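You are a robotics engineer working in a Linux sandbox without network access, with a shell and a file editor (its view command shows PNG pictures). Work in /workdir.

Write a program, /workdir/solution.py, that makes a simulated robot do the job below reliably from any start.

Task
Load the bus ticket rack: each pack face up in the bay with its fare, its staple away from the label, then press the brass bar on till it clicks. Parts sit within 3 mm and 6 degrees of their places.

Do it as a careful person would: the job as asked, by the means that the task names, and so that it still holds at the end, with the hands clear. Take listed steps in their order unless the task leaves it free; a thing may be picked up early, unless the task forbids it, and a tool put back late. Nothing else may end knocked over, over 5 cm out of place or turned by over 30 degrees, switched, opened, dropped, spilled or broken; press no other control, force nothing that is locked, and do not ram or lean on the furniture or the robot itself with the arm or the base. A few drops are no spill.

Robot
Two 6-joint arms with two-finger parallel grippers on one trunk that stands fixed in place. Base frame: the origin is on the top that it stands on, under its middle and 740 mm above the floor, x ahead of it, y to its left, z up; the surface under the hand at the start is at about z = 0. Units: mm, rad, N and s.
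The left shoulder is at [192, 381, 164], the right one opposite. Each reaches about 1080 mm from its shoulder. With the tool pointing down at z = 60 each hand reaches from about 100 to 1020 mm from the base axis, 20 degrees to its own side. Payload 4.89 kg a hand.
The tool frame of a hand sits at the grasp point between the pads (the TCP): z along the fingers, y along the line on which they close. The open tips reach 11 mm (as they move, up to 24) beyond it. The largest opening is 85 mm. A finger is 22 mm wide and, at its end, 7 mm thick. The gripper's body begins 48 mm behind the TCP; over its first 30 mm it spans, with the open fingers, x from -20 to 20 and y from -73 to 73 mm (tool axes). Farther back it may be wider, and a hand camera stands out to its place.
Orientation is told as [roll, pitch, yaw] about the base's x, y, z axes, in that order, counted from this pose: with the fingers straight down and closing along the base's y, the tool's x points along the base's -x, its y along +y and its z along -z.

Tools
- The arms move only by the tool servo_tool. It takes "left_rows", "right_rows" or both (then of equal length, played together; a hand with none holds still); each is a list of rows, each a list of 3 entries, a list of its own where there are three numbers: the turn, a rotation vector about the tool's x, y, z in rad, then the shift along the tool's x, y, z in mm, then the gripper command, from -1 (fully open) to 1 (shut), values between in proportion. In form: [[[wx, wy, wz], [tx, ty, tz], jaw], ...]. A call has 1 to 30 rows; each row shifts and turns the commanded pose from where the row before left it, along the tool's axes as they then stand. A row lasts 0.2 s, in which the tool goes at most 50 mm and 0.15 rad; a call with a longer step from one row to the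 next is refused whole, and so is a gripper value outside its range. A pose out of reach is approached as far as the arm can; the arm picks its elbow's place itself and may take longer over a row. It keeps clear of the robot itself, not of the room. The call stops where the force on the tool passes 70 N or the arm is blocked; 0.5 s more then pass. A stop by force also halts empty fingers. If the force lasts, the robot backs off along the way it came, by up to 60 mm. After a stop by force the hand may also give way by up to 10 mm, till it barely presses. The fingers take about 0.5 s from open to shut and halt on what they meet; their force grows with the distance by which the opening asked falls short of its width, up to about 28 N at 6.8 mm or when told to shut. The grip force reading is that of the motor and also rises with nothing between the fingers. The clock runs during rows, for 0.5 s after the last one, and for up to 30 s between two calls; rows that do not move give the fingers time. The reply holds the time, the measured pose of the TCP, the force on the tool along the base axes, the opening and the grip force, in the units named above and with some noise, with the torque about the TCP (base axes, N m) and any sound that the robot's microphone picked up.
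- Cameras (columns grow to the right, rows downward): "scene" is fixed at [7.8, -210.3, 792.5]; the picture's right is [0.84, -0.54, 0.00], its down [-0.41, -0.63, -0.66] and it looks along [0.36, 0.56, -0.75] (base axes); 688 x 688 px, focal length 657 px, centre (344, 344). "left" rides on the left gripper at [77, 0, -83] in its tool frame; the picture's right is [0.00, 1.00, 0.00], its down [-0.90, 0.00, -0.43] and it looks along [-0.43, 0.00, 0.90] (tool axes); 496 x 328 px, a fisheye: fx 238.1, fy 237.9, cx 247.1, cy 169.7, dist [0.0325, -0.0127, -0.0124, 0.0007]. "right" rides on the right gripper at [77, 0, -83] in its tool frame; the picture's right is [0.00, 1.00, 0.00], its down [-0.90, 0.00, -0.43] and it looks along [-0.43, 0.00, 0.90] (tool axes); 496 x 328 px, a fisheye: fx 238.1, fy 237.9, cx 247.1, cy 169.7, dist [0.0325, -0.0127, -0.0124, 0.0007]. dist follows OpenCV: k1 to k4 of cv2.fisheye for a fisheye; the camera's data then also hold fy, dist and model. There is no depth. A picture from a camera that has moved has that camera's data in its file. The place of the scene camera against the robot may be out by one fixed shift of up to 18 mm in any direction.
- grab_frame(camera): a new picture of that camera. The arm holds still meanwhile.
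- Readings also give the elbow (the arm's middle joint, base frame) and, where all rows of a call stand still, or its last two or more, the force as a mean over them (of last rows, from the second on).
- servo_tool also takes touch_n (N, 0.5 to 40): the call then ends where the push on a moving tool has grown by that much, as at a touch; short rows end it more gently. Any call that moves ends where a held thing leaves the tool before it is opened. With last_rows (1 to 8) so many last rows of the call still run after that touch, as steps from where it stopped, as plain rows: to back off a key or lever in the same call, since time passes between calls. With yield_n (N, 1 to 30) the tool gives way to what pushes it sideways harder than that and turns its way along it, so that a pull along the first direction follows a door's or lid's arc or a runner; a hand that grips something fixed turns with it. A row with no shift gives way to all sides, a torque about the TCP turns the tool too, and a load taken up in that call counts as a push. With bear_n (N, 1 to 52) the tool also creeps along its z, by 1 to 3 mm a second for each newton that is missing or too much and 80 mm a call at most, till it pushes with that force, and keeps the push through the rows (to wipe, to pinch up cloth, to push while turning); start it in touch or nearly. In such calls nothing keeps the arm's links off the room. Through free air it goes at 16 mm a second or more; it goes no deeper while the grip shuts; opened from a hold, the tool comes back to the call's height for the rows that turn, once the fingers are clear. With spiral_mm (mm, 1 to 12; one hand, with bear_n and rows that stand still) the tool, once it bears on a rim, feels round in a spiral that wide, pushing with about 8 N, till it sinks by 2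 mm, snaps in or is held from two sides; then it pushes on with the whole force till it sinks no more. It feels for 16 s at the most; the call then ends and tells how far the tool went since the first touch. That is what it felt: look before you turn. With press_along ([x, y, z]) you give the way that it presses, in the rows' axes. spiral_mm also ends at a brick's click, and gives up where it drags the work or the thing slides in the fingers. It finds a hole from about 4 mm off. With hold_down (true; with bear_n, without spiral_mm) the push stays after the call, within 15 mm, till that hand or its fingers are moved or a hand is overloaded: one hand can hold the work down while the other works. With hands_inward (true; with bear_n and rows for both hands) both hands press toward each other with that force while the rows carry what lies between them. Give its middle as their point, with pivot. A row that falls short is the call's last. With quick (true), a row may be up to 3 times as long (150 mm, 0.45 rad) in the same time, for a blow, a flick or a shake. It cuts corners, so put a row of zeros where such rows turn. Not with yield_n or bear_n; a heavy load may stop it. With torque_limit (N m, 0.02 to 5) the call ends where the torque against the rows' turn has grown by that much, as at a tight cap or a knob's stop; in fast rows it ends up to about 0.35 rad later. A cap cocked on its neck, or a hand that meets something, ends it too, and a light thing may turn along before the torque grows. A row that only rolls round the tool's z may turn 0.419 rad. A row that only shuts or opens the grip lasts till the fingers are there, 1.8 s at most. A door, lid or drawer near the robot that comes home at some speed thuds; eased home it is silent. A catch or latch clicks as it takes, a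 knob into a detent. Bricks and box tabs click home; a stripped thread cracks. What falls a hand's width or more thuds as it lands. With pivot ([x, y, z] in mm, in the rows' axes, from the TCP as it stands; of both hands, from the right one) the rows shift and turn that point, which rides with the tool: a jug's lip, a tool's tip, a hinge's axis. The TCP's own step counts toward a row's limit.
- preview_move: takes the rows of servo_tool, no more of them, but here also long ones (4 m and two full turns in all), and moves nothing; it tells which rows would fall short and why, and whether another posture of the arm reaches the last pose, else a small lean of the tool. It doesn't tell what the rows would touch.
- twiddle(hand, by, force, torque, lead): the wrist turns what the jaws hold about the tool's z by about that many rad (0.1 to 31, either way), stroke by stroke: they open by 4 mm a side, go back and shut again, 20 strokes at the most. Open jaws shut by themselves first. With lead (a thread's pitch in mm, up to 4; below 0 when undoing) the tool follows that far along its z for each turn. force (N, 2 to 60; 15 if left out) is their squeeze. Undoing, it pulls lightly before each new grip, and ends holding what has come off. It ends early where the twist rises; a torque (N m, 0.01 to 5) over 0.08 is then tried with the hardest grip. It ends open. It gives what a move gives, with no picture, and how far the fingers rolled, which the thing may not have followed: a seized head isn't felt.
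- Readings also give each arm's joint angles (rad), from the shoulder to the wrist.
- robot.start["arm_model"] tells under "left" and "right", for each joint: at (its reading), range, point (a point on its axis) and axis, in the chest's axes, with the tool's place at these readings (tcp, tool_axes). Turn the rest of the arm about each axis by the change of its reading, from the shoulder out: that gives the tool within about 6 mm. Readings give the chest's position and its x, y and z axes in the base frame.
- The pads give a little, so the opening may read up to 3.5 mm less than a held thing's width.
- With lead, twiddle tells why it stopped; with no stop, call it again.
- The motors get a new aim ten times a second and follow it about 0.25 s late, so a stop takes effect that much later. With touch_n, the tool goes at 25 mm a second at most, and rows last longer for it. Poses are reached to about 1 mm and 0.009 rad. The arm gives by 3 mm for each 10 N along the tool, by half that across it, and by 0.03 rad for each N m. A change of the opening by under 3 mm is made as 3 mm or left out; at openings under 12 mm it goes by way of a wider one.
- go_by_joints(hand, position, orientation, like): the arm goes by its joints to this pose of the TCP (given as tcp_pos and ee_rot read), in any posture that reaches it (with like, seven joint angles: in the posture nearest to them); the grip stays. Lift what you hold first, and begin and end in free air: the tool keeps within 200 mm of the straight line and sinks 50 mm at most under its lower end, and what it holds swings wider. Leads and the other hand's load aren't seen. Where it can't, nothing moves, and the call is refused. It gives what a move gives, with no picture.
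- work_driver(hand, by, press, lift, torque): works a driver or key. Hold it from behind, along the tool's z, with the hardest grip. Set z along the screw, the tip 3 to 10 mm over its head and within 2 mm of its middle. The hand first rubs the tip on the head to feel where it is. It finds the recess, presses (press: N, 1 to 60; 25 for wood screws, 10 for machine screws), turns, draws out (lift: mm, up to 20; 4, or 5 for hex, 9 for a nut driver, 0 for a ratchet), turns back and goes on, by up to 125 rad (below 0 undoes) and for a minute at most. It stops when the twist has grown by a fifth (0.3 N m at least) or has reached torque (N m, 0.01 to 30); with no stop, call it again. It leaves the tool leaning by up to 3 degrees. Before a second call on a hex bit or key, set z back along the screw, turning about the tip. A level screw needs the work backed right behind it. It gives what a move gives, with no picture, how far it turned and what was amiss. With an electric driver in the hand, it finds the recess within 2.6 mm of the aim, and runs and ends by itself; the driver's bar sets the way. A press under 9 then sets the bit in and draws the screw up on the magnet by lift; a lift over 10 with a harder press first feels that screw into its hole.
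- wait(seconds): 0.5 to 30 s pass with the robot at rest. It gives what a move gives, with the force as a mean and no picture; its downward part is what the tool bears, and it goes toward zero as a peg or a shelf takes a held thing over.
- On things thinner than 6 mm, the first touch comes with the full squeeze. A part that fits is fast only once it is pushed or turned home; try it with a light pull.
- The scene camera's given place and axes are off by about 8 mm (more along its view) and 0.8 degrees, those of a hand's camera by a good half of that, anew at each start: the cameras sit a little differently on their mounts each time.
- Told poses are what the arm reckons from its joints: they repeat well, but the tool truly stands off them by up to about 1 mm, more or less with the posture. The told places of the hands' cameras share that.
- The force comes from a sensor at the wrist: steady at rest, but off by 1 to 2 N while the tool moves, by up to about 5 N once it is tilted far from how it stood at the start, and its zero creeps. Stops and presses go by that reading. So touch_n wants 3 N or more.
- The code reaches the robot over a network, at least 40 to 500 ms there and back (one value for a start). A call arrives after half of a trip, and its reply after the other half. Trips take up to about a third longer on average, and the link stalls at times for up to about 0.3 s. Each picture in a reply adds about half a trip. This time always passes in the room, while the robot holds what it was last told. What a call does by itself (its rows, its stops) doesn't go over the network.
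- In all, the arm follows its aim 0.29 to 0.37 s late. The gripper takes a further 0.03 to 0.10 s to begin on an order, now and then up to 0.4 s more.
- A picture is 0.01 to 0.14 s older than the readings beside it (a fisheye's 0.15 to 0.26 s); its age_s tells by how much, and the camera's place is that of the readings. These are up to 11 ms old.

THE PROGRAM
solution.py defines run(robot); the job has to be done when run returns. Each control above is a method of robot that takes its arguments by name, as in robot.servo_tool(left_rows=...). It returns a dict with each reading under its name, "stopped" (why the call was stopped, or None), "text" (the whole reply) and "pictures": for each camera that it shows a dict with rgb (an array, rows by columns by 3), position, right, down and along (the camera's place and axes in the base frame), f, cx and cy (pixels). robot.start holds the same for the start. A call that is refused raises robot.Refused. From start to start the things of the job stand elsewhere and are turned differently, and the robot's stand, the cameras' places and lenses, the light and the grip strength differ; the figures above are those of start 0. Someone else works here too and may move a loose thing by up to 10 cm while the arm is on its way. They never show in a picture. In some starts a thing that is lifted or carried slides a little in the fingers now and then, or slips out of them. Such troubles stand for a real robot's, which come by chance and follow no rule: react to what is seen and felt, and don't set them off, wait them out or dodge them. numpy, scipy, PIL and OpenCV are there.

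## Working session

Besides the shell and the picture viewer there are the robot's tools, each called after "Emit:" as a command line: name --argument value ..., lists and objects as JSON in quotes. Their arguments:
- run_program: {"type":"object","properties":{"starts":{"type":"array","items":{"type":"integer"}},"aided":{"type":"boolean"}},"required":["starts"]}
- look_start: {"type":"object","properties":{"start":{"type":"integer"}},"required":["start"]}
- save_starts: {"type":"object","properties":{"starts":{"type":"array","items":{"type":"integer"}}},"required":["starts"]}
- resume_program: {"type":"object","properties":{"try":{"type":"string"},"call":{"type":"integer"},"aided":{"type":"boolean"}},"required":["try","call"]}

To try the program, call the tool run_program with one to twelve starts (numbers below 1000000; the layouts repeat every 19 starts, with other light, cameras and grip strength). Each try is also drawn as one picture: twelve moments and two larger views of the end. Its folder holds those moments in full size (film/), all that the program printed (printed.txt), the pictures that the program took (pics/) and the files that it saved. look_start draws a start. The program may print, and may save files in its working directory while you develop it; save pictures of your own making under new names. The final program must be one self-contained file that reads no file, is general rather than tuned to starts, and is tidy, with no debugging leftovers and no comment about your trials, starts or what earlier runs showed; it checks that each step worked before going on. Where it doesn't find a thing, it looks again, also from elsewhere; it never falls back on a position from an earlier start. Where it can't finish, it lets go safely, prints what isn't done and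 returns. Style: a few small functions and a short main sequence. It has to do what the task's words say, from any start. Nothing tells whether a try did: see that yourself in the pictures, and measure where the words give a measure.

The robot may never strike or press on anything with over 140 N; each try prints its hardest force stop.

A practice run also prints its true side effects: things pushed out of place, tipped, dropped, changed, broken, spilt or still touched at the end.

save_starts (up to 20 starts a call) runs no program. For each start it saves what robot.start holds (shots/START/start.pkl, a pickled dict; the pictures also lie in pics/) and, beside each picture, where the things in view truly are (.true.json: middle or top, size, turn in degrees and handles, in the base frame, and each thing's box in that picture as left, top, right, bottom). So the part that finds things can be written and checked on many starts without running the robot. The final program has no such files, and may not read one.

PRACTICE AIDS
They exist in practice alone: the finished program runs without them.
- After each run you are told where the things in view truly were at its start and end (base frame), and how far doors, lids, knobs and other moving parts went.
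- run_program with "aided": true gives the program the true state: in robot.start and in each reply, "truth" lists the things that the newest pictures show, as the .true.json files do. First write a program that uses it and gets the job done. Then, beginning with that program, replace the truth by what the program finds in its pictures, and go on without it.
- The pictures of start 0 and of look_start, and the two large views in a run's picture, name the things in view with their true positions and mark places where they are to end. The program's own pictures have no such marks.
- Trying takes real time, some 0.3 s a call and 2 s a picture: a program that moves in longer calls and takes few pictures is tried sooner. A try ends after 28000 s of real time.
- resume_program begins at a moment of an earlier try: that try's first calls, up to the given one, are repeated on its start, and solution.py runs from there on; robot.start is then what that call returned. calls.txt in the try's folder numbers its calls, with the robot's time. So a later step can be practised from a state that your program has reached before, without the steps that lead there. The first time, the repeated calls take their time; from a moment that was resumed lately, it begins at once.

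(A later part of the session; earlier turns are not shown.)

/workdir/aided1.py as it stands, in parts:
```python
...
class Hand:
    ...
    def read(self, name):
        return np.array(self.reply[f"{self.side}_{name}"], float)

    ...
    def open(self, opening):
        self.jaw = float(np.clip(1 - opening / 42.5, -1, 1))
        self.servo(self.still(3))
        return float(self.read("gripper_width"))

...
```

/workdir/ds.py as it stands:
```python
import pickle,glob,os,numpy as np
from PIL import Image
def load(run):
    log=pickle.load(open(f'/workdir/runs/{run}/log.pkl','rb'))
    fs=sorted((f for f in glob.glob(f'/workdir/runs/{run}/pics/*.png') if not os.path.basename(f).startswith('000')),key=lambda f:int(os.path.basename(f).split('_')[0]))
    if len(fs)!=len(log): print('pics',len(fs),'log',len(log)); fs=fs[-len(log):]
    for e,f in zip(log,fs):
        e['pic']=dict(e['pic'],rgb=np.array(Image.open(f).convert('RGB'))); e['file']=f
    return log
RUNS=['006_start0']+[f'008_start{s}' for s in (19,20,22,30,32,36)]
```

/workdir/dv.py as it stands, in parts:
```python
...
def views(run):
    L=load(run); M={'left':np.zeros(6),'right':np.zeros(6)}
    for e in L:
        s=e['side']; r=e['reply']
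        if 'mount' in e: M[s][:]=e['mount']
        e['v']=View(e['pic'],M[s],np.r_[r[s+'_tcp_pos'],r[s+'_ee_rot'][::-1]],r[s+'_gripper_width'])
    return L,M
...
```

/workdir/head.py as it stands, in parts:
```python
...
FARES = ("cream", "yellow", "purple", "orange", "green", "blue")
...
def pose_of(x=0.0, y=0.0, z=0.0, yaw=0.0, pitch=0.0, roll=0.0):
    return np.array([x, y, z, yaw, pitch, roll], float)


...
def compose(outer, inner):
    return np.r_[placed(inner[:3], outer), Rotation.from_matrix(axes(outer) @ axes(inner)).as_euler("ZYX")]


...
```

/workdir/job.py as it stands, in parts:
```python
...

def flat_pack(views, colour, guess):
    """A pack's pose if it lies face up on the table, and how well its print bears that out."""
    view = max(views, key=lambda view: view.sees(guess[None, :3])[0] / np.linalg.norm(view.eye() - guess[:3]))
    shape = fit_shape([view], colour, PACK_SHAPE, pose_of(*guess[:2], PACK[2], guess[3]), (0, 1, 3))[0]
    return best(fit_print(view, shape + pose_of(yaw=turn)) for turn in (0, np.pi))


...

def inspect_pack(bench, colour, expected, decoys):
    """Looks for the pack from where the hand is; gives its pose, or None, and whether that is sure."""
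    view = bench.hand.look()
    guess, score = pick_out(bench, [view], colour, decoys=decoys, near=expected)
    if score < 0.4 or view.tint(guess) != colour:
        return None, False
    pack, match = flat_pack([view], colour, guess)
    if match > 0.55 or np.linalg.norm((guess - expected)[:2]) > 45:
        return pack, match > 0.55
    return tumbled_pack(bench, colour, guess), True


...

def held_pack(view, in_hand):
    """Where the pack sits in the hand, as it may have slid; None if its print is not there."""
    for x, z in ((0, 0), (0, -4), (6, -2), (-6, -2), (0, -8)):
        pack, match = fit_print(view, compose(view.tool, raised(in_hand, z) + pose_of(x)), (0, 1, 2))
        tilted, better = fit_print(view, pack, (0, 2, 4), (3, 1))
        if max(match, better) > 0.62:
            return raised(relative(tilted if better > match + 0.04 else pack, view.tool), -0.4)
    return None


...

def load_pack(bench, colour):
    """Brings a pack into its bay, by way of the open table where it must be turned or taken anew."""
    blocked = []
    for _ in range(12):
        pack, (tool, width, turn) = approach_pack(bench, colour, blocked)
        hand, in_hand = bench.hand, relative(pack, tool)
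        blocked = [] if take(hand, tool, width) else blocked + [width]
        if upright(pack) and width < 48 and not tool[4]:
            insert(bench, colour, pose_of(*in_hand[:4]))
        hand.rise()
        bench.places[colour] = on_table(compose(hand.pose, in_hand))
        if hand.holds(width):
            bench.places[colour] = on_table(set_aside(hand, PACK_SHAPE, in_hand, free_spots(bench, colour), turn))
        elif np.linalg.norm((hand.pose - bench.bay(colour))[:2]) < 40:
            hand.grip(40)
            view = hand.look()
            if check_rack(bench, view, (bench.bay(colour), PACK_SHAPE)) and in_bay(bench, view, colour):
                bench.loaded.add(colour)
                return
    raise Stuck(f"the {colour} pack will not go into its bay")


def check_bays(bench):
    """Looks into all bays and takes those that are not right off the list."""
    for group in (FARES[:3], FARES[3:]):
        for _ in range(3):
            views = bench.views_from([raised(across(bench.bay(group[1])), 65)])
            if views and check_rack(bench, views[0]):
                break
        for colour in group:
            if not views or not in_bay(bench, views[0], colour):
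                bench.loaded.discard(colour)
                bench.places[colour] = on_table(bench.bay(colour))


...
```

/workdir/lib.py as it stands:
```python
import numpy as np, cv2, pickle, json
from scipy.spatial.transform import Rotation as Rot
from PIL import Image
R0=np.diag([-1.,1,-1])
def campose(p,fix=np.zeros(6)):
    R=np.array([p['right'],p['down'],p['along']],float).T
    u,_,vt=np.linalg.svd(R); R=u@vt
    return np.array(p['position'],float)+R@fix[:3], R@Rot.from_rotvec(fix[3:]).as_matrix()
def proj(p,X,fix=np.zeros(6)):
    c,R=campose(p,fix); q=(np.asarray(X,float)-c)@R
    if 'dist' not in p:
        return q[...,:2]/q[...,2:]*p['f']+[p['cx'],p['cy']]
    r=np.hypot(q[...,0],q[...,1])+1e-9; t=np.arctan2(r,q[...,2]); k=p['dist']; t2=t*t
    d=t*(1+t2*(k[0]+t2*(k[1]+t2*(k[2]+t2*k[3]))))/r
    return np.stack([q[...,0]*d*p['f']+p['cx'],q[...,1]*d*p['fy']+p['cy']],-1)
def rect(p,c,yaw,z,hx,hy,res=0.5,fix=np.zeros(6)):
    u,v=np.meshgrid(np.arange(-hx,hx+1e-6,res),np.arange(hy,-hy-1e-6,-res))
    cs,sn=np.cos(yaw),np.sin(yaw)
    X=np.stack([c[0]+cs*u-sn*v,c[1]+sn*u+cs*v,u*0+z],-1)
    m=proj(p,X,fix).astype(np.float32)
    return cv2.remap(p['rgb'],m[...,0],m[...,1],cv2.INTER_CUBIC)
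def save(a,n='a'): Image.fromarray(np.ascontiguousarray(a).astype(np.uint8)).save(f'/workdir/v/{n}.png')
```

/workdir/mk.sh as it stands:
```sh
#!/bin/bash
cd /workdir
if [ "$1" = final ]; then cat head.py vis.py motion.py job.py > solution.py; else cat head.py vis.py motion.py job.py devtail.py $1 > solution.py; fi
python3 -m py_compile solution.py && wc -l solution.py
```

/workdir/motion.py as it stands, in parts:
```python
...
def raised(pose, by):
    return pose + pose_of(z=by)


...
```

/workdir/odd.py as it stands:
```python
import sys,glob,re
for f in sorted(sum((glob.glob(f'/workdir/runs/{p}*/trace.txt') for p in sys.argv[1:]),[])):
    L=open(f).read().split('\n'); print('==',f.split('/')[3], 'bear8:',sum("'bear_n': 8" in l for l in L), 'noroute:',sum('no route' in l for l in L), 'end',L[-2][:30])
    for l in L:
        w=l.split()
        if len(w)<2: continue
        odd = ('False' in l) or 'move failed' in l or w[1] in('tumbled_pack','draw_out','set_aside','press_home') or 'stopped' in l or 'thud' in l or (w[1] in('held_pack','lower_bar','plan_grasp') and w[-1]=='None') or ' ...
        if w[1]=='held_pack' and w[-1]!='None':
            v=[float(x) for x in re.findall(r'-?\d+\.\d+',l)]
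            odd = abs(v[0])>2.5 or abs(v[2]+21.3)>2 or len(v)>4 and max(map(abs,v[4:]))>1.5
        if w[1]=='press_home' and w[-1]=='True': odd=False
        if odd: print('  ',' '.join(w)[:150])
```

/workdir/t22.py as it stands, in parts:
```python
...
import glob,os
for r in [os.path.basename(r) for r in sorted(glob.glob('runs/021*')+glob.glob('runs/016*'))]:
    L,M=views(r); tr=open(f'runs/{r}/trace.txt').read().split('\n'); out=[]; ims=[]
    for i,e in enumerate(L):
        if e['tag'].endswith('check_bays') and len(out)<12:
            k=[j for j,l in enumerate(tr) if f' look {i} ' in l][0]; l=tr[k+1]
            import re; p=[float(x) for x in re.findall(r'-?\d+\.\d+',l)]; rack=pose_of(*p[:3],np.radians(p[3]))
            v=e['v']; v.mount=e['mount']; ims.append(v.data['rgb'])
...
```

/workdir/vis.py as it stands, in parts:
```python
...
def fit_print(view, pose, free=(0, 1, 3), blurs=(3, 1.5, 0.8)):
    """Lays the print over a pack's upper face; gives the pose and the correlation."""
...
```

View /workdir/v/a.png

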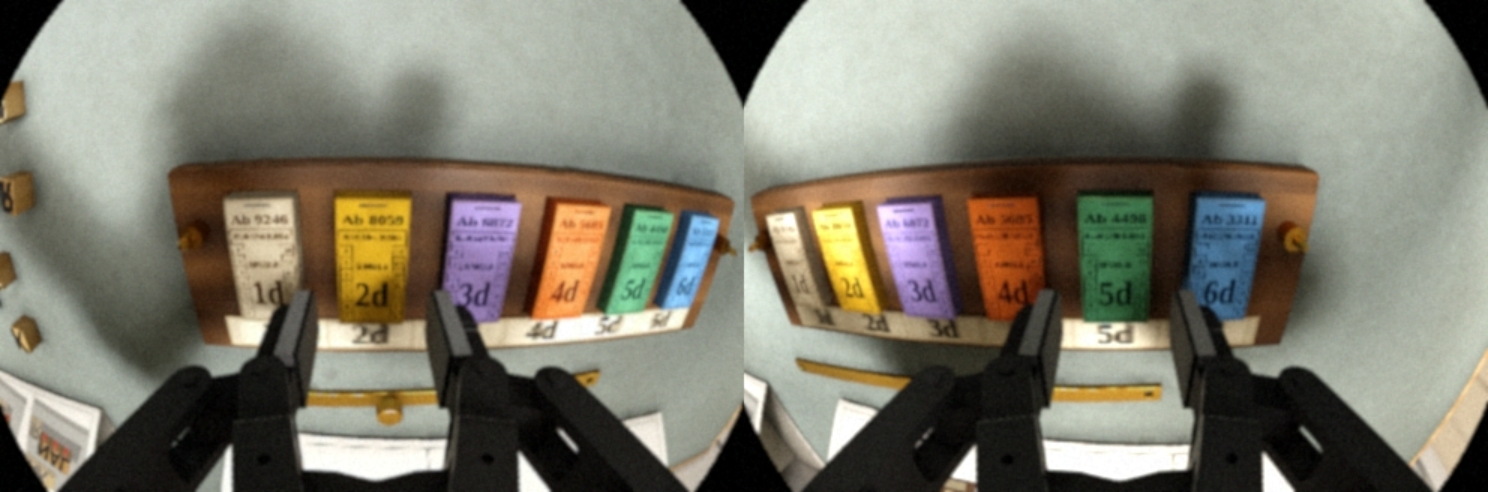

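```bash
cd /workdir && sed -i 's/raised(across(bench.bay(group\[1\])), 65)/compose(across(bench.bay(group[1])), pose_of(28, z=65))/' job.py && grep -n "group\[1\]" job.py; awk '$1>=352 && $1<=410' runs/021_start57/trace.txt | grep -v "search\|no route" | cut -c1-150; cat > t23.py <<'E'
from dv import *
import glob,os,re
for r in [os.path.basename(r) for r in sorted(glob.glob('runs/021*'))]:
    L,M=views(r); tr=open(f'runs/{r}/trace.txt').read().split('\n'); H=[];B=[];F=[];R=[]
    for i,e in enumerate(L):
        k=[j for j,l in enumerate(tr) if f' look {i} ' in l][0]; v=e['v']; v.mount=e['mount']
        num=lambda l:[float(x) for x in re.findall(r'-?\d+\.\d+',l)]
        def P(l): p=num(l); p=np.r_[p,np.zeros(6)][:6]; p[3:]=np.radians(p[3:]); return p
        if 'held_pack' in tr[k+1] and 'None' not in tr[k+1]:
            p=compose(v.tool,raised(P(tr[k+1]),0.4)); H.append(fit_print(v,p,(0,1,2))[1])
        if e['tag']=='load_pack' and 'in_bay' in tr[k+3]:
            rack=P(tr[k+1]); rack[4:]=0; c=tr[k+3].split()[2]; bay=compose(rack,pose_of(7.75,125-50*FARES.index(c),3))
            B.append(fit_print(v,bay)[1]); R.append(fit_print(v,bay+pose_of(yaw=np.pi))[1])
        if e['tag'].endswith('inspect_pack') and 'flat_pack' in tr[k+2]: F.append(num(tr[k+2])[-1])
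    print(r,'flat',np.round(F,2),'\n   held',np.round(H,2),'bay',np.round(B,2),'rev',np.round(max(R),2))
E
python3 t23.py
```

```text
331:            views = bench.views_from([compose(across(bench.bay(group[1])), pose_of(28, z=65))])
354   servo {'touch_n': 4} (377.1 300.4 48.5 3.1 0.1 -0.1) [-0.8, 1.8, 1.9] 31.8 touch
355  insert yellow -> None
357  look 32 (376.9 300.3 84.2 3.1 0.1 -0.1)
357   fit_edges -> [(373.4 225.0 24.0 3.1),0.78]
357  check_rack -> True
357  in_bay yellow -> True
357 load_pack yellow -> None
358  look 33 (376.7 300.3 91.6 3.1 -0.5 0.1)
358   fit_edges -> [(373.3 225.3 24.0 3.1),0.91]
358  check_rack -> True
358  in_bay cream -> True
358  in_bay yellow -> True
358  in_bay purple -> True
361  look 34 (384.6 150.8 91.7 3.1 -0.1 -0.1)
361   fit_edges -> [(373.0 225.1 24.0 3.0),0.77]
361  check_rack -> True
361  in_bay orange -> True
361  in_bay green -> True
361  in_bay blue -> True
361 check_bays -> None
365   look 35 (469.2 147.8 101.6 0.9)
367   look 36 (466.8 327.7 102.1 0.9)
369   look 37 (507.7 238.4 167.3 0.8)
369   fit_edges -> [(469.1 238.8 2.0 1.2 0.0 0.5),0.91]
369   fit_edges -> [(469.1 238.7 2.0 1.2 0.0 0.5),0.91]
369   fit_edges -> [(469.1 238.7 2.0 1.2 0.0 0.5),0.91]
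369  find_bar -> (469.1 238.7 2.0 1.2 0.0 0.5)
380   servo {'touch_n': 6} (469.3 238.7 31.0 0.9) [-0.8, 1.7, 1.4] 35.7 
384  take -> True
384  lower_bar -> False
390   look 38 (470.9 147.6 101.5 1.4)
392   look 39 (467.5 328.4 101.8 1.4)
394   look 40 (508.9 238.8 166.9 0.8 0.0 0.1)
402   look 41 (501.7 212.1 102.6 3.6 0.1 0.1)
405   look 42 (490.7 391.7 101.8 3.6 0.1 0.1)
407   look 43 (535.8 304.3 167.1 3.6 0.1 0.1)
407   fit_edges -> [(495.9 300.2 2.2 3.0 0.0 0.4),0.96]
407   fit_edges -> [(495.9 300.2 2.2 3.0 0.0 0.4),0.96]
407   fit_edges -> [(495.9 300.2 2.2 3.0 0.0 0.4),0.96]
407  find_bar -> (495.9 300.2 2.2 3.0 0.0 0.4)
021_start113 flat [0.76 0.77 0.76 0.77 0.77 0.77] 
   held [0.77 0.78 0.76 0.78 0.77 0.77] bay [0.73 0.74 0.74 0.73 0.75 0.77] rev 0.27
021_start131 flat [0.78 0.78 0.77 0.77 0.76 0.75 0.78 0.76] 
   held [0.78 0.78 0.77 0.77 0.77 0.78] bay [0.78 0.77 0.77 0.77 0.77 0.76] rev 0.25
021_start146 flat [0.75 0.74 0.72 0.77 0.76 0.78 0.77 0.78] 
   held [0.75 0.76 0.78 0.77 0.78 0.8 ] bay [0.77 0.78 0.79 0.79 0.75 0.77] rev 0.22
021_start57 flat [0.75 0.76 0.78 0.79 0.77 0.79 0.74] 
   held [0.8  0.79 0.79 0.79 0.82 0.75] bay [0.78 0.76 0.77 0.77 0.78 0.75] rev 0.25
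021_start68 flat [0.74 0.72 0.76 0.76 0.78 0.76 0.75 0.78 0.46 0.45 0.78 0.4  0.78 0.44
 0.77] 
   held [0.77 0.74 0.76 0.74 0.76 0.76 0.72 0.77 0.77 0.76 0.76] bay [0.75 0.74 0.75 0.72 0.74 0.77 0.72 0.75 0.75 0.77] rev 0.24
021_start71 flat [0.75 0.77 0.79 0.21 0.73 0.8  0.77] 
   held [0.78 0.78 0.79 0.78 0.79 0.8 ] bay [0.77 0.76 0.76 0.77 0.76 0.76] rev 0.24
```

```bash
cd /workdir && ./mk.sh && sed -i "s/'set_aside','press_home')/'set_aside','right_bar','tumbled_bar')/" odd.py
```

```text
1006 solution.py
```

Emit:
run_program --starts '[158,159,160,161,162,163,164,165,166,167,168,169]'

```text
start 158: the program ran to its end; ended at 387 s after 236 calls; force stops 0; side effects: none; picture: runs/022_start158/film.png
truly, at the start (base frame, mm): ticket rack middle [371.0, 255.0, 23.0], turned -95.0 degrees; cream ticket pack middle [246.0, 280.0, 7.0], turned 68.0 degrees; yellow ticket pack middle [240.0, 216.0, 7.0], turned 95.0 degrees; purple ticket pack middle [142.0, 124.0, 7.0], turned 154.0 degrees; orange ticket pack middle [112.0, 287.0, 7.0], turned 132.0 degrees; green ticket pack middle [265.0, -62.0, 7.0], turned -89.0 degrees; blue ticket pack middle [399.0, -34.0, 7.0], turned 1.0 degrees; keeper bar middle [473.0, 260.0, 11.0], turned -91.0 degrees; leaflet middle [639.0, 248.0, 133.0], turned -91.0 degrees; letter r block middle [325.0, -112.0, 12.0], turned -101.0 degrees; letter u block middle [260.0, -112.0, 12.0], turned -83.0 degrees; letter j block middle [390.0, -175.0, 12.0], turned -93.0 degrees; letter l block middle [325.0, -175.0, 12.0], turned -96.0 degrees; letter k block middle [455.0, -175.0, 12.0], turned -95.0 degrees; letter u block middle [260.0, -175.0, 12.0], turned -101.0 degrees
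truly, at the end (base frame, mm): ticket rack middle [371.0, 256.0, 23.0], turned -95.0 degrees; cream ticket pack middle [391.0, 379.0, 27.0], turned -95.0 degrees; yellow ticket pack middle [386.0, 330.0, 27.0], turned -95.0 degrees; purple ticket pack middle [382.0, 280.0, 27.0], turned -95.0 degrees; orange ticket pack middle [377.0, 230.0, 27.0], turned -95.0 degrees; green ticket pack middle [372.0, 181.0, 27.0], turned -95.0 degrees; blue ticket pack middle [367.0, 131.0, 27.0], turned -95.0 degrees; keeper bar middle [393.0, 254.0, 46.0], turned -95.0 degrees; leaflet middle [639.0, 248.0, 133.0], turned -91.0 degrees; letter r block middle [325.0, -112.0, 12.0], turned -101.0 degrees
Done: all six packs are in their bays and the bar has clicked on.

start 159: the program ran to its end; ended at 382 s after 226 calls; force stops 0; side effects: none; picture: runs/022_start159/film.png
truly, at the start (base frame, mm): ticket rack middle [377.0, 230.0, 23.0], turned -90.0 degrees; cream ticket pack middle [283.0, -15.0, 7.0], turned -50.0 degrees; yellow ticket pack middle [220.0, 183.0, 7.0], turned 89.0 degrees; purple ticket pack middle [189.0, 79.0, 7.0], turned -72.0 degrees; orange ticket pack middle [329.0, 462.0, 7.0], turned 168.0 degrees; green ticket pack middle [287.0, 238.0, 7.0], turned -4.0 degrees; blue ticket pack middle [235.0, 366.0, 7.0], turned 63.0 degrees; keeper bar middle [478.0, 205.0, 11.0], turned -89.0 degrees; letter r block middle [325.0, -112.0, 12.0], turned -101.0 degrees; leaflet middle [610.0, 225.0, 133.0], turned -90.0 degrees; letter u block middle [260.0, -112.0, 12.0], turned -83.0 degrees; letter j block middle [390.0, -175.0, 12.0], turned -93.0 degrees; letter l block middle [325.0, -175.0, 12.0], turned -96.0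 degrees; letter k block middle [455.0, -175.0, 12.0], turned -95.0 degrees; letter u block middle [260.0, -175.0, 12.0], turned -101.0 degrees
truly, at the end (base frame, mm): ticket rack middle [378.0, 230.0, 23.0], turned -90.0 degrees; cream ticket pack middle [385.0, 355.0, 27.0], turned -90.0 degrees; yellow ticket pack middle [386.0, 305.0, 27.0], turned -90.0 degrees; purple ticket pack middle [385.0, 255.0, 27.0], turned -90.0 degrees; orange ticket pack middle [385.0, 205.0, 27.0], turned -90.0 degrees; green ticket pack middle [385.0, 155.0, 27.0], turned -90.0 degrees; blue ticket pack middle [385.0, 105.0, 27.0], turned -90.0 degrees; keeper bar middle [399.0, 230.0, 46.0], turned -90.0 degrees; leaflet middle [610.0, 225.0, 133.0], turned -90.0 degrees; leaflet middle [639.0, -330.0, 133.0], turned -90.0 degrees; type chase middle [375.0, -330.0, 8.0], turned -90.0 degrees; letter k block middle [455.0, -175.0, 12.0], turned -95.0 degrees; letter j block middle [390.0, -175.0, 12.0], turned -93.0 degrees; letter l block middle [325.0, -175.0, 12.0], turned -96.0 degrees; letter u block middle [260.0, -175.0, 12.0], turned -101.0 degrees; letter r block middle [325.0, -112.0, 12.0], turned -101.0 degrees
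Done: all six packs are in their bays and the bar has clicked on.

start 160: the program ran to its end; ended at 347 s after 209 calls; force stops 0; side effects: none; picture: runs/022_start160/film.png
truly, at the start (base frame, mm): ticket rack middle [388.0, 232.0, 23.0], turned -93.0 degrees; cream ticket pack middle [249.0, 441.0, 7.0], turned -73.0 degrees; yellow ticket pack middle [293.0, 314.0, 7.0], turned 174.0 degrees; purple ticket pack middle [461.0, -26.0, 7.0], turned -49.0 degrees; orange ticket pack middle [270.0, 19.0, 7.0], turned -46.0 degrees; green ticket pack middle [199.0, 357.0, 7.0], turned -136.0 degrees; blue ticket pack middle [278.0, 140.0, 7.0], turned -166.0 degrees; keeper bar middle [482.0, 276.0, 11.0], turned -90.0 degrees; leaflet middle [625.0, 261.0, 133.0], turned -93.0 degrees; letter r block middle [325.0, -112.0, 12.0], turned -101.0 degrees; letter k block middle [455.0, -175.0, 12.0], turned -95.0 degrees; letter j block middle [390.0, -175.0, 12.0], turned -93.0 degrees; letter l block middle [325.0, -175.0, 12.0], turned -96.0 degrees; letter u block middle [260.0, -112.0, 12.0], turned -83.0 degrees; letter u block middle [260.0, -175.0, 12.0], turned -101.0 degrees; leaflet middle [639.0, -330.0, 133.0], turned -90.0 degrees
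truly, at the end (base frame, mm): ticket rack middle [388.0, 232.0, 23.0], turned -93.0 degrees; cream ticket pack middle [402.0, 357.0, 27.0], turned -93.0 degrees; yellow ticket pack middle [400.0, 307.0, 27.0], turned -93.0 degrees; purple ticket pack middle [397.0, 257.0, 27.0], turned -93.0 degrees; orange ticket pack middle [395.0, 207.0, 27.0], turned -93.0 degrees; green ticket pack middle [392.0, 157.0, 27.0], turned -93.0 degrees; blue ticket pack middle [390.0, 107.0, 27.0], turned -93.0 degrees; keeper bar middle [410.0, 231.0, 46.0], turned -93.0 degrees; leaflet middle [625.0, 261.0, 133.0], turned -93.0 degrees; letter r block middle [325.0, -112.0, 12.0], turned -101.0 degrees
Done: all six packs are in their bays and the bar has clicked on.

start 161: the program ran to its end; ended at 374 s after 230 calls; force stops 0; side effects: none; picture: runs/022_start161/film.png
truly, at the start (base frame, mm): ticket rack middle [384.0, 257.0, 23.0], turned -88.0 degrees; cream ticket pack middle [295.0, 14.0, 7.0], turned -169.0 degrees; yellow ticket pack middle [139.0, 262.0, 7.0], turned -78.0 degrees; purple ticket pack middle [259.0, 162.0, 7.0], turned -81.0 degrees; orange ticket pack middle [344.0, 538.0, 7.0], turned -128.0 degrees; green ticket pack middle [160.0, 2.0, 7.0], turned 127.0 degrees; blue ticket pack middle [233.0, 278.0, 7.0], turned -45.0 degrees; keeper bar middle [488.0, 183.0, 11.0], turned -94.0 degrees; leaflet middle [641.0, 235.0, 133.0], turned -91.0 degrees; letter r block middle [325.0, -112.0, 12.0], turned -101.0 degrees; letter k block middle [455.0, -175.0, 12.0], turned -95.0 degrees; letter j block middle [390.0, -175.0, 12.0], turned -93.0 degrees; letter u block middle [260.0, -112.0, 12.0], turned -83.0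 degrees; letter l block middle [325.0, -175.0, 12.0], turned -96.0 degrees; letter u block middle [260.0, -175.0, 12.0], turned -101.0 degrees
truly, at the end (base frame, mm): ticket rack middle [384.0, 257.0, 23.0], turned -88.0 degrees; cream ticket pack middle [388.0, 383.0, 27.0], turned -88.0 degrees; yellow ticket pack middle [389.0, 332.0, 27.0], turned -88.0 degrees; purple ticket pack middle [391.0, 283.0, 27.0], turned -88.0 degrees; orange ticket pack middle [393.0, 233.0, 27.0], turned -87.0 degrees; green ticket pack middle [395.0, 182.0, 27.0], turned -88.0 degrees; blue ticket pack middle [397.0, 133.0, 27.0], turned -88.0 degrees; keeper bar middle [406.0, 258.0, 46.0], turned -88.0 degrees; leaflet middle [641.0, 235.0, 133.0], turned -91.0 degrees; leaflet middle [639.0, -330.0, 133.0], turned -90.0 degrees; type chase middle [375.0, -330.0, 8.0], turned -90.0 degrees; letter k block middle [455.0, -175.0, 12.0], turned -95.0 degrees; letter j block middle [390.0, -175.0, 12.0], turned -93.0 degrees; letter l block middle [325.0, -175.0, 12.0], turned -96.0 degrees; letter u block middle [260.0, -175.0, 12.0], turned -101.0 degrees; letter r block middle [325.0, -112.0, 12.0], turned -101.0 degrees
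Done: all six packs are in their bays and the bar has clicked on.

start 162: the program ran to its end; ended at 408 s after 224 calls; force stops 0; side effects: none; picture: runs/022_start162/film.png
truly, at the start (base frame, mm): ticket rack middle [378.0, 194.0, 23.0], turned -90.0 degrees; cream ticket pack middle [197.0, 345.0, 7.0], turned -166.0 degrees; yellow ticket pack middle [324.0, 475.0, 7.0], turned 26.0 degrees; purple ticket pack middle [185.0, 70.0, 7.0], turned -42.0 degrees; orange ticket pack middle [123.0, 239.0, 7.0], turned -39.0 degrees; green ticket pack middle [234.0, 245.0, 7.0], turned -57.0 degrees; blue ticket pack middle [242.0, -28.0, 7.0], turned 152.0 degrees; keeper bar middle [494.0, 128.0, 11.0], turned -102.0 degrees; leaflet middle [650.0, 213.0, 133.0], turned -90.0 degrees; letter k block middle [455.0, -175.0, 12.0], turned -95.0 degrees; letter r block middle [325.0, -112.0, 12.0], turned -101.0 degrees; letter j block middle [390.0, -175.0, 12.0], turned -93.0 degrees; letter l block middle [325.0, -175.0, 12.0], turned -96.0 degrees; letter u block middle [260.0, -112.0, 12.0], turned -83.0 degrees; letter u block middle [260.0, -175.0, 12.0], turned -101.0 degrees; leaflet middle [639.0, -330.0, 133.0], turned -90.0 degrees
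truly, at the end (base frame, mm): ticket rack middle [378.0, 194.0, 23.0], turned -90.0 degrees; cream ticket pack middle [386.0, 319.0, 27.0], turned -90.0 degrees; yellow ticket pack middle [386.0, 269.0, 27.0], turned -90.0 degrees; purple ticket pack middle [386.0, 219.0, 27.0], turned -90.0 degrees; orange ticket pack middle [386.0, 169.0, 27.0], turned -90.0 degrees; green ticket pack middle [386.0, 120.0, 27.0], turned -90.0 degrees; blue ticket pack middle [386.0, 69.0, 27.0], turned -90.0 degrees; keeper bar middle [400.0, 194.0, 46.0], turned -90.0 degrees; leaflet middle [639.0, -330.0, 133.0], turned -90.0 degrees; leaflet middle [650.0, 213.0, 133.0], turned -90.0 degrees; type chase middle [375.0, -330.0, 8.0], turned -90.0 degrees; letter k block middle [455.0, -175.0, 12.0], turned -95.0 degrees; letter j block middle [390.0, -175.0, 12.0], turned -93.0 degrees; letter l block middle [325.0, -175.0, 12.0], turned -96.0 degrees; letter u block middle [260.0, -175.0, 12.0], turned -101.0 degrees; letter r block middle [325.0, -112.0, 12.0], turned -101.0 degrees
Done: all six packs are in their bays and the bar has clicked on.

start 163: the program ran to its end; ended at 561 s after 337 calls; force stops 0; side effects: none; picture: runs/022_start163/film.png
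truly, at the start (base frame, mm): ticket rack middle [367.0, 162.0, 23.0], turned 91.0 degrees; cream ticket pack middle [173.0, 158.0, 7.0], turned -170.0 degrees; yellow ticket pack middle [255.0, 297.0, 7.0], turned 99.0 degrees; purple ticket pack middle [133.0, 248.0, 7.0], turned -168.0 degrees; orange ticket pack middle [183.0, 370.0, 7.0], turned -49.0 degrees; green ticket pack middle [247.0, 155.0, 7.0], turned 21.0 degrees; blue ticket pack middle [283.0, -82.0, 7.0], turned -7.0 degrees; keeper bar middle [481.0, 104.0, 11.0], turned 93.0 degrees; leaflet middle [629.0, 184.0, 133.0], turned -93.0 degrees; letter r block middle [325.0, -162.0, 12.0], turned -101.0 degrees; letter u block middle [260.0, -162.0, 12.0], turned -83.0 degrees; letter j block middle [390.0, -225.0, 12.0], turned -93.0 degrees; letter l block middle [325.0, -225.0, 12.0], turned -96.0 degrees; letter k block middle [455.0, -225.0, 12.0], turned -95.0 degrees; letter u block middle [260.0, -225.0, 12.0], turned -101.0 degrees
truly, at the end (base frame, mm): ticket rack middle [367.0, 163.0, 23.0], turned 91.0 degrees; cream ticket pack middle [363.0, 37.0, 27.0], turned 91.0 degrees; yellow ticket pack middle [362.0, 87.0, 27.0], turned 91.0 degrees; purple ticket pack middle [361.0, 137.0, 27.0], turned 91.0 degrees; orange ticket pack middle [359.0, 187.0, 27.0], turned 91.0 degrees; green ticket pack middle [358.0, 237.0, 27.0], turned 91.0 degrees; blue ticket pack middle [357.0, 287.0, 27.0], turned 91.0 degrees; keeper bar middle [346.0, 162.0, 46.0], turned 91.0 degrees; leaflet middle [629.0, 184.0, 133.0], turned -93.0 degrees; letter r block middle [325.0, -162.0, 12.0], turned -101.0 degrees; letter u block middle [260.0, -162.0, 12.0], turned -83.0 degrees
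Done: all six packs are in their bays and the bar has clicked on.

start 164: the program ran to its end; ended at 412 s after 221 calls; force stops 0; side effects: none; picture: runs/022_start164/film.png
truly, at the start (base frame, mm): ticket rack middle [391.0, 246.0, 23.0], turned -91.0 degrees; cream ticket pack middle [186.0, 228.0, 7.0], turned 93.0 degrees; yellow ticket pack middle [175.0, 323.0, 7.0], turned -127.0 degrees; purple ticket pack middle [274.0, 294.0, 7.0], turned 174.0 degrees; orange ticket pack middle [150.0, 164.0, 7.0], turned 72.0 degrees; green ticket pack middle [260.0, 153.0, 7.0], turned -29.0 degrees; blue ticket pack middle [269.0, 21.0, 7.0], turned -60.0 degrees; keeper bar middle [481.0, 231.0, 11.0], turned -89.0 degrees; leaflet middle [626.0, 227.0, 133.0], turned -86.0 degrees; letter r block middle [325.0, -112.0, 12.0], turned -101.0 degrees; letter k block middle [455.0, -175.0, 12.0], turned -95.0 degrees; letter j block middle [390.0, -175.0, 12.0], turned -93.0 degrees; letter u block middle [260.0, -112.0, 12.0], turned -83.0 degrees; letter l block middle [325.0, -175.0, 12.0], turned -96.0 degrees; letter u block middle [260.0, -175.0, 12.0], turned -101.0 degrees
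truly, at the end (base frame, mm): ticket rack middle [391.0, 246.0, 23.0], turned -91.0 degrees; cream ticket pack middle [400.0, 371.0, 27.0], turned -90.0 degrees; yellow ticket pack middle [399.0, 321.0, 27.0], turned -91.0 degrees; purple ticket pack middle [399.0, 271.0, 27.0], turned -91.0 degrees; orange ticket pack middle [398.0, 221.0, 27.0], turned -91.0 degrees; green ticket pack middle [398.0, 171.0, 27.0], turned -91.0 degrees; blue ticket pack middle [397.0, 121.0, 27.0], turned -91.0 degrees; keeper bar middle [413.0, 246.0, 46.0], turned -91.0 degrees; leaflet middle [626.0, 227.0, 133.0], turned -86.0 degrees; letter r block middle [325.0, -112.0, 12.0], turned -101.0 degrees
Done: all six packs are in their bays and the bar has clicked on.

start 165: the program ran to its end; ended at 458 s after 259 calls; force stops 0; side effects: none; picture: runs/022_start165/film.png
truly, at the start (base frame, mm): ticket rack middle [384.0, 220.0, 23.0], turned -90.0 degrees; cream ticket pack middle [276.0, 437.0, 7.0], turned 158.0 degrees; yellow ticket pack middle [263.0, 259.0, 7.0], turned -153.0 degrees; purple ticket pack middle [275.0, -5.0, 7.0], turned -83.0 degrees; orange ticket pack middle [281.0, 148.0, 7.0], turned -174.0 degrees; green ticket pack middle [117.0, 126.0, 7.0], turned 154.0 degrees; blue ticket pack middle [155.0, 346.0, 7.0], turned 159.0 degrees; keeper bar middle [473.0, 171.0, 11.0], turned -93.0 degrees; leaflet middle [623.0, 275.0, 133.0], turned -91.0 degrees; letter r block middle [325.0, -112.0, 12.0], turned -101.0 degrees; letter k block middle [455.0, -175.0, 12.0], turned -95.0 degrees; letter j block middle [390.0, -175.0, 12.0], turned -93.0 degrees; letter u block middle [260.0, -112.0, 12.0], turned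 -83.0 degrees; letter l block middle [325.0, -175.0, 12.0], turned -96.0 degrees; letter u block middle [260.0, -175.0, 12.0], turned -101.0 degrees
truly, at the end (base frame, mm): ticket rack middle [384.0, 220.0, 23.0], turned -90.0 degrees; cream ticket pack middle [390.0, 345.0, 27.0], turned -90.0 degrees; yellow ticket pack middle [391.0, 295.0, 27.0], turned -90.0 degrees; purple ticket pack middle [391.0, 245.0, 27.0], turned -90.0 degrees; orange ticket pack middle [391.0, 195.0, 27.0], turned -90.0 degrees; green ticket pack middle [392.0, 146.0, 27.0], turned -90.0 degrees; blue ticket pack middle [393.0, 95.0, 27.0], turned -89.0 degrees; keeper bar middle [405.0, 220.0, 46.0], turned -90.0 degrees; leaflet middle [623.0, 275.0, 133.0], turned -91.0 degrees; letter r block middle [325.0, -112.0, 12.0], turned -101.0 degrees; letter u block middle [260.0, -112.0, 12.0], turned -83.0 degrees
Done: all six packs are in their bays and the bar has clicked on.

start 166: the program ran to its end; ended at 396 s after 234 calls; force stops 0; side effects: none; picture: runs/022_start166/film.png
truly, at the start (base frame, mm): ticket rack middle [377.0, 230.0, 23.0], turned -90.0 degrees; cream ticket pack middle [186.0, 240.0, 7.0], turned -178.0 degrees; yellow ticket pack middle [299.0, 518.0, 7.0], turned -148.0 degrees; purple ticket pack middle [393.0, -42.0, 7.0], turned 20.0 degrees; orange ticket pack middle [250.0, 395.0, 7.0], turned -37.0 degrees; green ticket pack middle [271.0, 87.0, 7.0], turned 104.0 degrees; blue ticket pack middle [158.0, 21.0, 7.0], turned 54.0 degrees; keeper bar middle [485.0, 285.0, 11.0], turned -94.0 degrees; leaflet middle [626.0, 131.0, 133.0], turned -89.0 degrees; letter r block middle [325.0, -112.0, 12.0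], turned -101.0 degrees; letter u block middle [260.0, -112.0, 12.0], turned -83.0 degrees; letter j block middle [390.0, -175.0, 12.0], turned -93.0 degrees; letter l block middle [325.0, -175.0, 12.0], turned -96.0 degrees; letter k block middle [455.0, -175.0, 12.0], turned -95.0 degrees; letter u block middle [260.0, -175.0, 12.0], turned -101.0 degrees
truly, at the end (base frame, mm): ticket rack middle [378.0, 230.0, 23.0], turned -90.0 degrees; cream ticket pack middle [386.0, 355.0, 27.0], turned -90.0 degrees; yellow ticket pack middle [385.0, 305.0, 27.0], turned -90.0 degrees; purple ticket pack middle [386.0, 256.0, 27.0], turned -90.0 degrees; orange ticket pack middle [385.0, 205.0, 27.0], turned -90.0 degrees; green ticket pack middle [386.0, 156.0, 27.0], turned -90.0 degrees; blue ticket pack middle [386.0, 106.0, 27.0], turned -90.0 degrees; keeper bar middle [399.0, 230.0, 46.0], turned -90.0 degrees; leaflet middle [639.0, -330.0, 133.0], turned -90.0 degrees; leaflet middle [626.0, 131.0, 133.0], turned -89.0 degrees; type chase middle [375.0, -330.0, 8.0], turned -90.0 degrees; letter k block middle [455.0, -175.0, 12.0], turned -95.0 degrees; letter j block middle [390.0, -175.0, 12.0], turned -93.0 degrees; letter l block middle [325.0, -175.0, 12.0], turned -96.0 degrees; letter u block middle [260.0, -175.0, 12.0], turned -101.0 degrees; letter r block middle [325.0, -112.0, 12.0], turned -101.0 degrees
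Done: all six packs are in their bays and the bar has clicked on.

start 167: the program ran to its end; ended at 463 s after 252 calls; force stops 0; side effects: none; picture: runs/022_start167/film.png
truly, at the start (base frame, mm): ticket rack middle [373.0, 203.0, 23.0], turned -88.0 degrees; cream ticket pack middle [274.0, 267.0, 7.0], turned -5.0 degrees; yellow ticket pack middle [170.0, 364.0, 7.0], turned 151.0 degrees; purple ticket pack middle [238.0, -27.0, 7.0], turned 142.0 degrees; orange ticket pack middle [251.0, 128.0, 7.0], turned -170.0 degrees; green ticket pack middle [148.0, 144.0, 7.0], turned 103.0 degrees; blue ticket pack middle [262.0, 366.0, 7.0], turned -78.0 degrees; keeper bar middle [484.0, 85.0, 11.0], turned -89.0 degrees; leaflet middle [631.0, 144.0, 133.0], turned -88.0 degrees; letter r block middle [325.0, -162.0, 12.0], turned -101.0 degrees; letter k block middle [455.0, -225.0, 12.0], turned -95.0 degrees; letter j block middle [390.0, -225.0, 12.0], turned -93.0 degrees; letter u block middle [260.0, -162.0, 12.0], turned -83.0 degrees; letter l block middle [325.0, -225.0, 12.0], turned -96.0 degrees; letter u block middle [260.0, -225.0, 12.0], turned -101.0 degrees
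truly, at the end (base frame, mm): ticket rack middle [374.0, 203.0, 23.0], turned -88.0 degrees; cream ticket pack middle [378.0, 329.0, 27.0], turned -88.0 degrees; yellow ticket pack middle [379.0, 279.0, 27.0], turned -88.0 degrees; purple ticket pack middle [381.0, 228.0, 27.0], turned -89.0 degrees; orange ticket pack middle [382.0, 179.0, 27.0], turned -88.0 degrees; green ticket pack middle [383.0, 129.0, 27.0], turned -88.0 degrees; blue ticket pack middle [385.0, 79.0, 27.0], turned -89.0 degrees; keeper bar middle [395.0, 204.0, 46.0], turned -88.0 degrees; leaflet middle [631.0, 144.0, 133.0], turned -88.0 degrees
Done: all six packs are in their bays and the bar has clicked on.

start 168: the program ran to its end; ended at 440 s after 262 calls; force stops 0; side effects: none; picture: runs/022_start168/film.png
truly, at the start (base frame, mm): ticket rack middle [382.0, 194.0, 23.0], turned -88.0 degrees; cream ticket pack middle [273.0, 192.0, 7.0], turned 100.0 degrees; yellow ticket pack middle [172.0, 340.0, 7.0], turned -7.0 degrees; purple ticket pack middle [159.0, 27.0, 7.0], turned -40.0 degrees; orange ticket pack middle [462.0, 452.0, 7.0], turned -161.0 degrees; green ticket pack middle [190.0, 123.0, 7.0], turned -154.0 degrees; blue ticket pack middle [190.0, 218.0, 7.0], turned -88.0 degrees; keeper bar middle [491.0, 225.0, 11.0], turned 94.0 degrees; letter k block middle [455.0, -175.0, 12.0], turned -95.0 degrees; leaflet middle [646.0, 191.0, 133.0], turned -89.0 degrees; letter r block middle [325.0, -112.0, 12.0], turned -101.0 degrees; letter j block middle [390.0, -175.0, 12.0], turned -93.0 degrees; letter l block middle [325.0, -175.0, 12.0], turned -96.0 degrees; letter u block middle [260.0, -112.0, 12.0], turned -83.0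 degrees; letter u block middle [260.0, -175.0, 12.0], turned -101.0 degrees; leaflet middle [639.0, -330.0, 133.0], turned -90.0 degrees
truly, at the end (base frame, mm): ticket rack middle [382.0, 194.0, 23.0], turned -88.0 degrees; cream ticket pack middle [385.0, 319.0, 27.0], turned -87.0 degrees; yellow ticket pack middle [387.0, 270.0, 27.0], turned -88.0 degrees; purple ticket pack middle [389.0, 220.0, 27.0], turned -87.0 degrees; orange ticket pack middle [391.0, 169.0, 27.0], turned -88.0 degrees; green ticket pack middle [394.0, 120.0, 27.0], turned -88.0 degrees; blue ticket pack middle [395.0, 70.0, 27.0], turned -88.0 degrees; keeper bar middle [404.0, 195.0, 46.0], turned 92.0 degrees; leaflet middle [639.0, -330.0, 133.0], turned -90.0 degrees; leaflet middle [646.0, 191.0, 133.0], turned -89.0 degrees; type chase middle [375.0, -330.0, 8.0], turned -90.0 degrees; letter k block middle [455.0, -175.0, 12.0], turned -95.0 degrees; letter j block middle [390.0, -175.0, 12.0], turned -93.0 degrees; letter l block middle [325.0, -175.0, 12.0], turned -96.0 degrees; letter u block middle [260.0, -175.0, 12.0], turned -101.0 degrees; letter r block middle [325.0, -112.0, 12.0], turned -101.0 degrees
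Done: all six packs are in their bays and the bar has clicked on.

start 169: the program ran to its end; ended at 639 s after 315 calls; force stops 0; side effects: none; picture: runs/022_start169/film.png
truly, at the start (base frame, mm): ticket rack middle [363.0, 201.0, 23.0], turned -80.0 degrees; cream ticket pack middle [133.0, 3.0, 7.0], turned -99.0 degrees; yellow ticket pack middle [322.0, 516.0, 7.0], turned 59.0 degrees; purple ticket pack middle [230.0, 114.0, 7.0], turned 176.0 degrees; orange ticket pack middle [187.0, 379.0, 7.0], turned 34.0 degrees; green ticket pack middle [105.0, 123.0, 7.0], turned 11.0 degrees; blue ticket pack middle [231.0, 225.0, 7.0], turned -153.0 degrees; keeper bar middle [472.0, 260.0, 11.0], turned -89.0 degrees; leaflet middle [622.0, 134.0, 133.0], turned -86.0 degrees; letter r block middle [325.0, -112.0, 12.0], turned -101.0 degrees; letter k block middle [455.0, -175.0, 12.0], turned -95.0 degrees; letter j block middle [390.0, -175.0, 12.0], turned -93.0 degrees; letter u block middle [260.0, -112.0, 12.0], turned -83.0 degrees; letter l block middle [325.0, -175.0, 12.0], turned -96.0 degrees; letter u block middle [260.0, -175.0, 12.0], turned -101.0 degrees
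truly, at the end (base frame, mm): ticket rack middle [364.0, 201.0, 23.0], turned -80.0 degrees; cream ticket pack middle [351.0, 325.0, 27.0], turned -80.0 degrees; yellow ticket pack middle [359.0, 276.0, 27.0], turned -81.0 degrees; purple ticket pack middle [367.0, 227.0, 27.0], turned -80.0 degrees; orange ticket pack middle [375.0, 177.0, 27.0], turned -81.0 degrees; green ticket pack middle [383.0, 128.0, 27.0], turned -80.0 degrees; blue ticket pack middle [392.0, 79.0, 27.0], turned -80.0 degrees; keeper bar middle [385.0, 204.0, 46.0], turned -80.0 degrees; leaflet middle [639.0, -330.0, 133.0], turned -90.0 degrees; leaflet middle [622.0, 134.0, 133.0], turned -86.0 degrees; type chase middle [375.0, -330.0, 8.0], turned -90.0 degrees; letter k block middle [455.0, -175.0, 12.0], turned -95.0 degrees; letter j block middle [390.0, -175.0, 12.0], turned -93.0 degrees; letter l block middle [325.0, -175.0, 12.0], turned -96.0 degrees; letter u block middle [260.0, -175.0, 12.0], turned -101.0 degrees; letter r block middle [325.0, -112.0, 12.0], turned -101.0 degrees
Done: all six packs are in their bays and the bar has clicked on.
```

```bash
cd /workdir && for f in head vis motion job; do cp $f.py bak/${f}_022.py; done; python3 odd.py 022; wc -l head.py vis.py motion.py job.py; cat mk.sh
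```

```text
== 022_start158 bear8: 2 noroute: 6 end 378 fit_bar -> None
   242 set_aside -> (169.3 -0.1 7.4 -0.2)
== 022_start159 bear8: 1 noroute: 0 end 373 fit_bar -> None
== 022_start160 bear8: 4 noroute: 2 end 338 fit_bar -> None
== 022_start161 bear8: 1 noroute: 0 end 366 fit_bar -> None
== 022_start162 bear8: 1 noroute: 0 end 399 fit_bar -> None
   201 servo {} (386.1 119.1 81.2 0.4 -0.1 0.1) [-0.2, -0.2, 0.3] 0.0 stopped in row 3 (right hand): the held thing left the tool; the commanded pose is 
   201 move failed (386.6 119.4 84.0 0.4) (386.1 119.1 81.2 0.4 -0.1 0.1) time: 200.9|left_tcp_pos: [-235.0, 689.4, 295.0]|left_ee_rot: [0.002, 0.002, 2.
== 022_start163 bear8: 1 noroute: 41 end 551 fit_bar -> None
   338 take -> False
   412 set_aside -> (170.8 0.3 6.6 180.0 0.0 -0.2)
== 022_start164 bear8: 1 noroute: 0 end 402 fit_bar -> None
   210 held_pack -> (-0.1 -0.5 -23.7 -0.0)
   342 servo {} (480.3 230.6 84.2 0.9 0.0 0.1) [-0.7, -0.8, -0.2] 0.0 stopped in row 4 (right hand): the held thing left the tool; the commanded pose is 
   342 move failed (480.5 230.4 84.0 0.9) (480.3 230.6 84.2 0.9 0.0 0.1) time: 341.5|left_tcp_pos: [-234.6, 689.4, 319.3]|left_ee_rot: [0.002, 0.005, 2.7
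   342 lower_bar -> False
== 022_start165 bear8: 2 noroute: 14 end 449 fit_bar -> None
   286 set_aside -> (170.4 -0.1 7.3 0.1 0.0 -0.1)
== 022_start166 bear8: 3 noroute: 0 end 387 fit_bar -> None
   122 held_pack -> (0.1 -0.3 -24.3 -0.0 0.0 -0.0)
== 022_start167 bear8: 1 noroute: 12 end 453 fit_bar -> None
   300 set_aside -> (171.2 0.3 7.5 0.2 0.0 -0.0)
== 022_start168 bear8: 2 noroute: 4 end 432 fit_bar -> None
   240 servo {'touch_n': 4} (169.2 0.5 73.3 -89.9 -0.1 -0.3) [0.6, -0.3, -0.1] 0.0 stopped in row 1 (right hand): the held thing left the tool; the comma
   242 set_aside -> (169.2 0.5 57.5 -179.9 0.0 0.1)
   368 held_pack -> (-0.2 -0.7 -25.1 -0.0 0.0 -0.0)
== 022_start169 bear8: 4 noroute: 6 end 630 fit_bar -> None
   104 held_pack -> (0.7 0.3 -23.9 180.0)
   116 held_pack -> (0.6 0.5 -23.4 180.0)
   129 held_pack -> (0.7 0.2 -23.6 180.0)
   173 servo {} (383.1 127.2 83.6 9.5 0.1 0.2) [-0.2, -0.2, 0.3] 0.0 stopped in row 20 (right hand): the held thing left the tool; the commanded pose is 
   173 move failed (382.6 127.2 84.0 9.2) (383.1 127.2 83.6 9.5 0.1 0.2) time: 173.4|left_tcp_pos: [-235.2, 689.8, 285.5]|left_ee_rot: [-0.002, -0.004, 2
   176 in_bay green -> False
   214 tumbled_pack green -> (375.4 130.2 29.8 9.6 0.1 3.9)
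   318 held_pack -> (-0.8 0.1 -26.2 0.0)
   390 set_aside -> (168.8 0.2 7.9 -89.9 -0.1 -0.0)
   407 servo {} (168.8 -0.4 83.1 -89.4 0.1 0.0) [0.8, -0.4, -0.1] 0.0 stopped in row 4 (right hand): the held thing left the tool; the commanded pose is 
   407 move failed (168.8 -0.7 84.0 -89.3) (168.8 -0.4 83.1 -89.4 0.1 0.0) time: 407.3|left_tcp_pos: [-235.3, 689.9, 285.6]|left_ee_rot: [-0.002, -0.004,
   83 head.py
  251 vis.py
  129 motion.py
  491 job.py
  954 total
#!/bin/bash
cd /workdir
if [ "$1" = final ]; then cat head.py vis.py motion.py job.py > solution.py; else cat head.py vis.py motion.py job.py devtail.py $1 > solution.py; fi
python3 -m py_compile solution.py && wc -l solution.py
```

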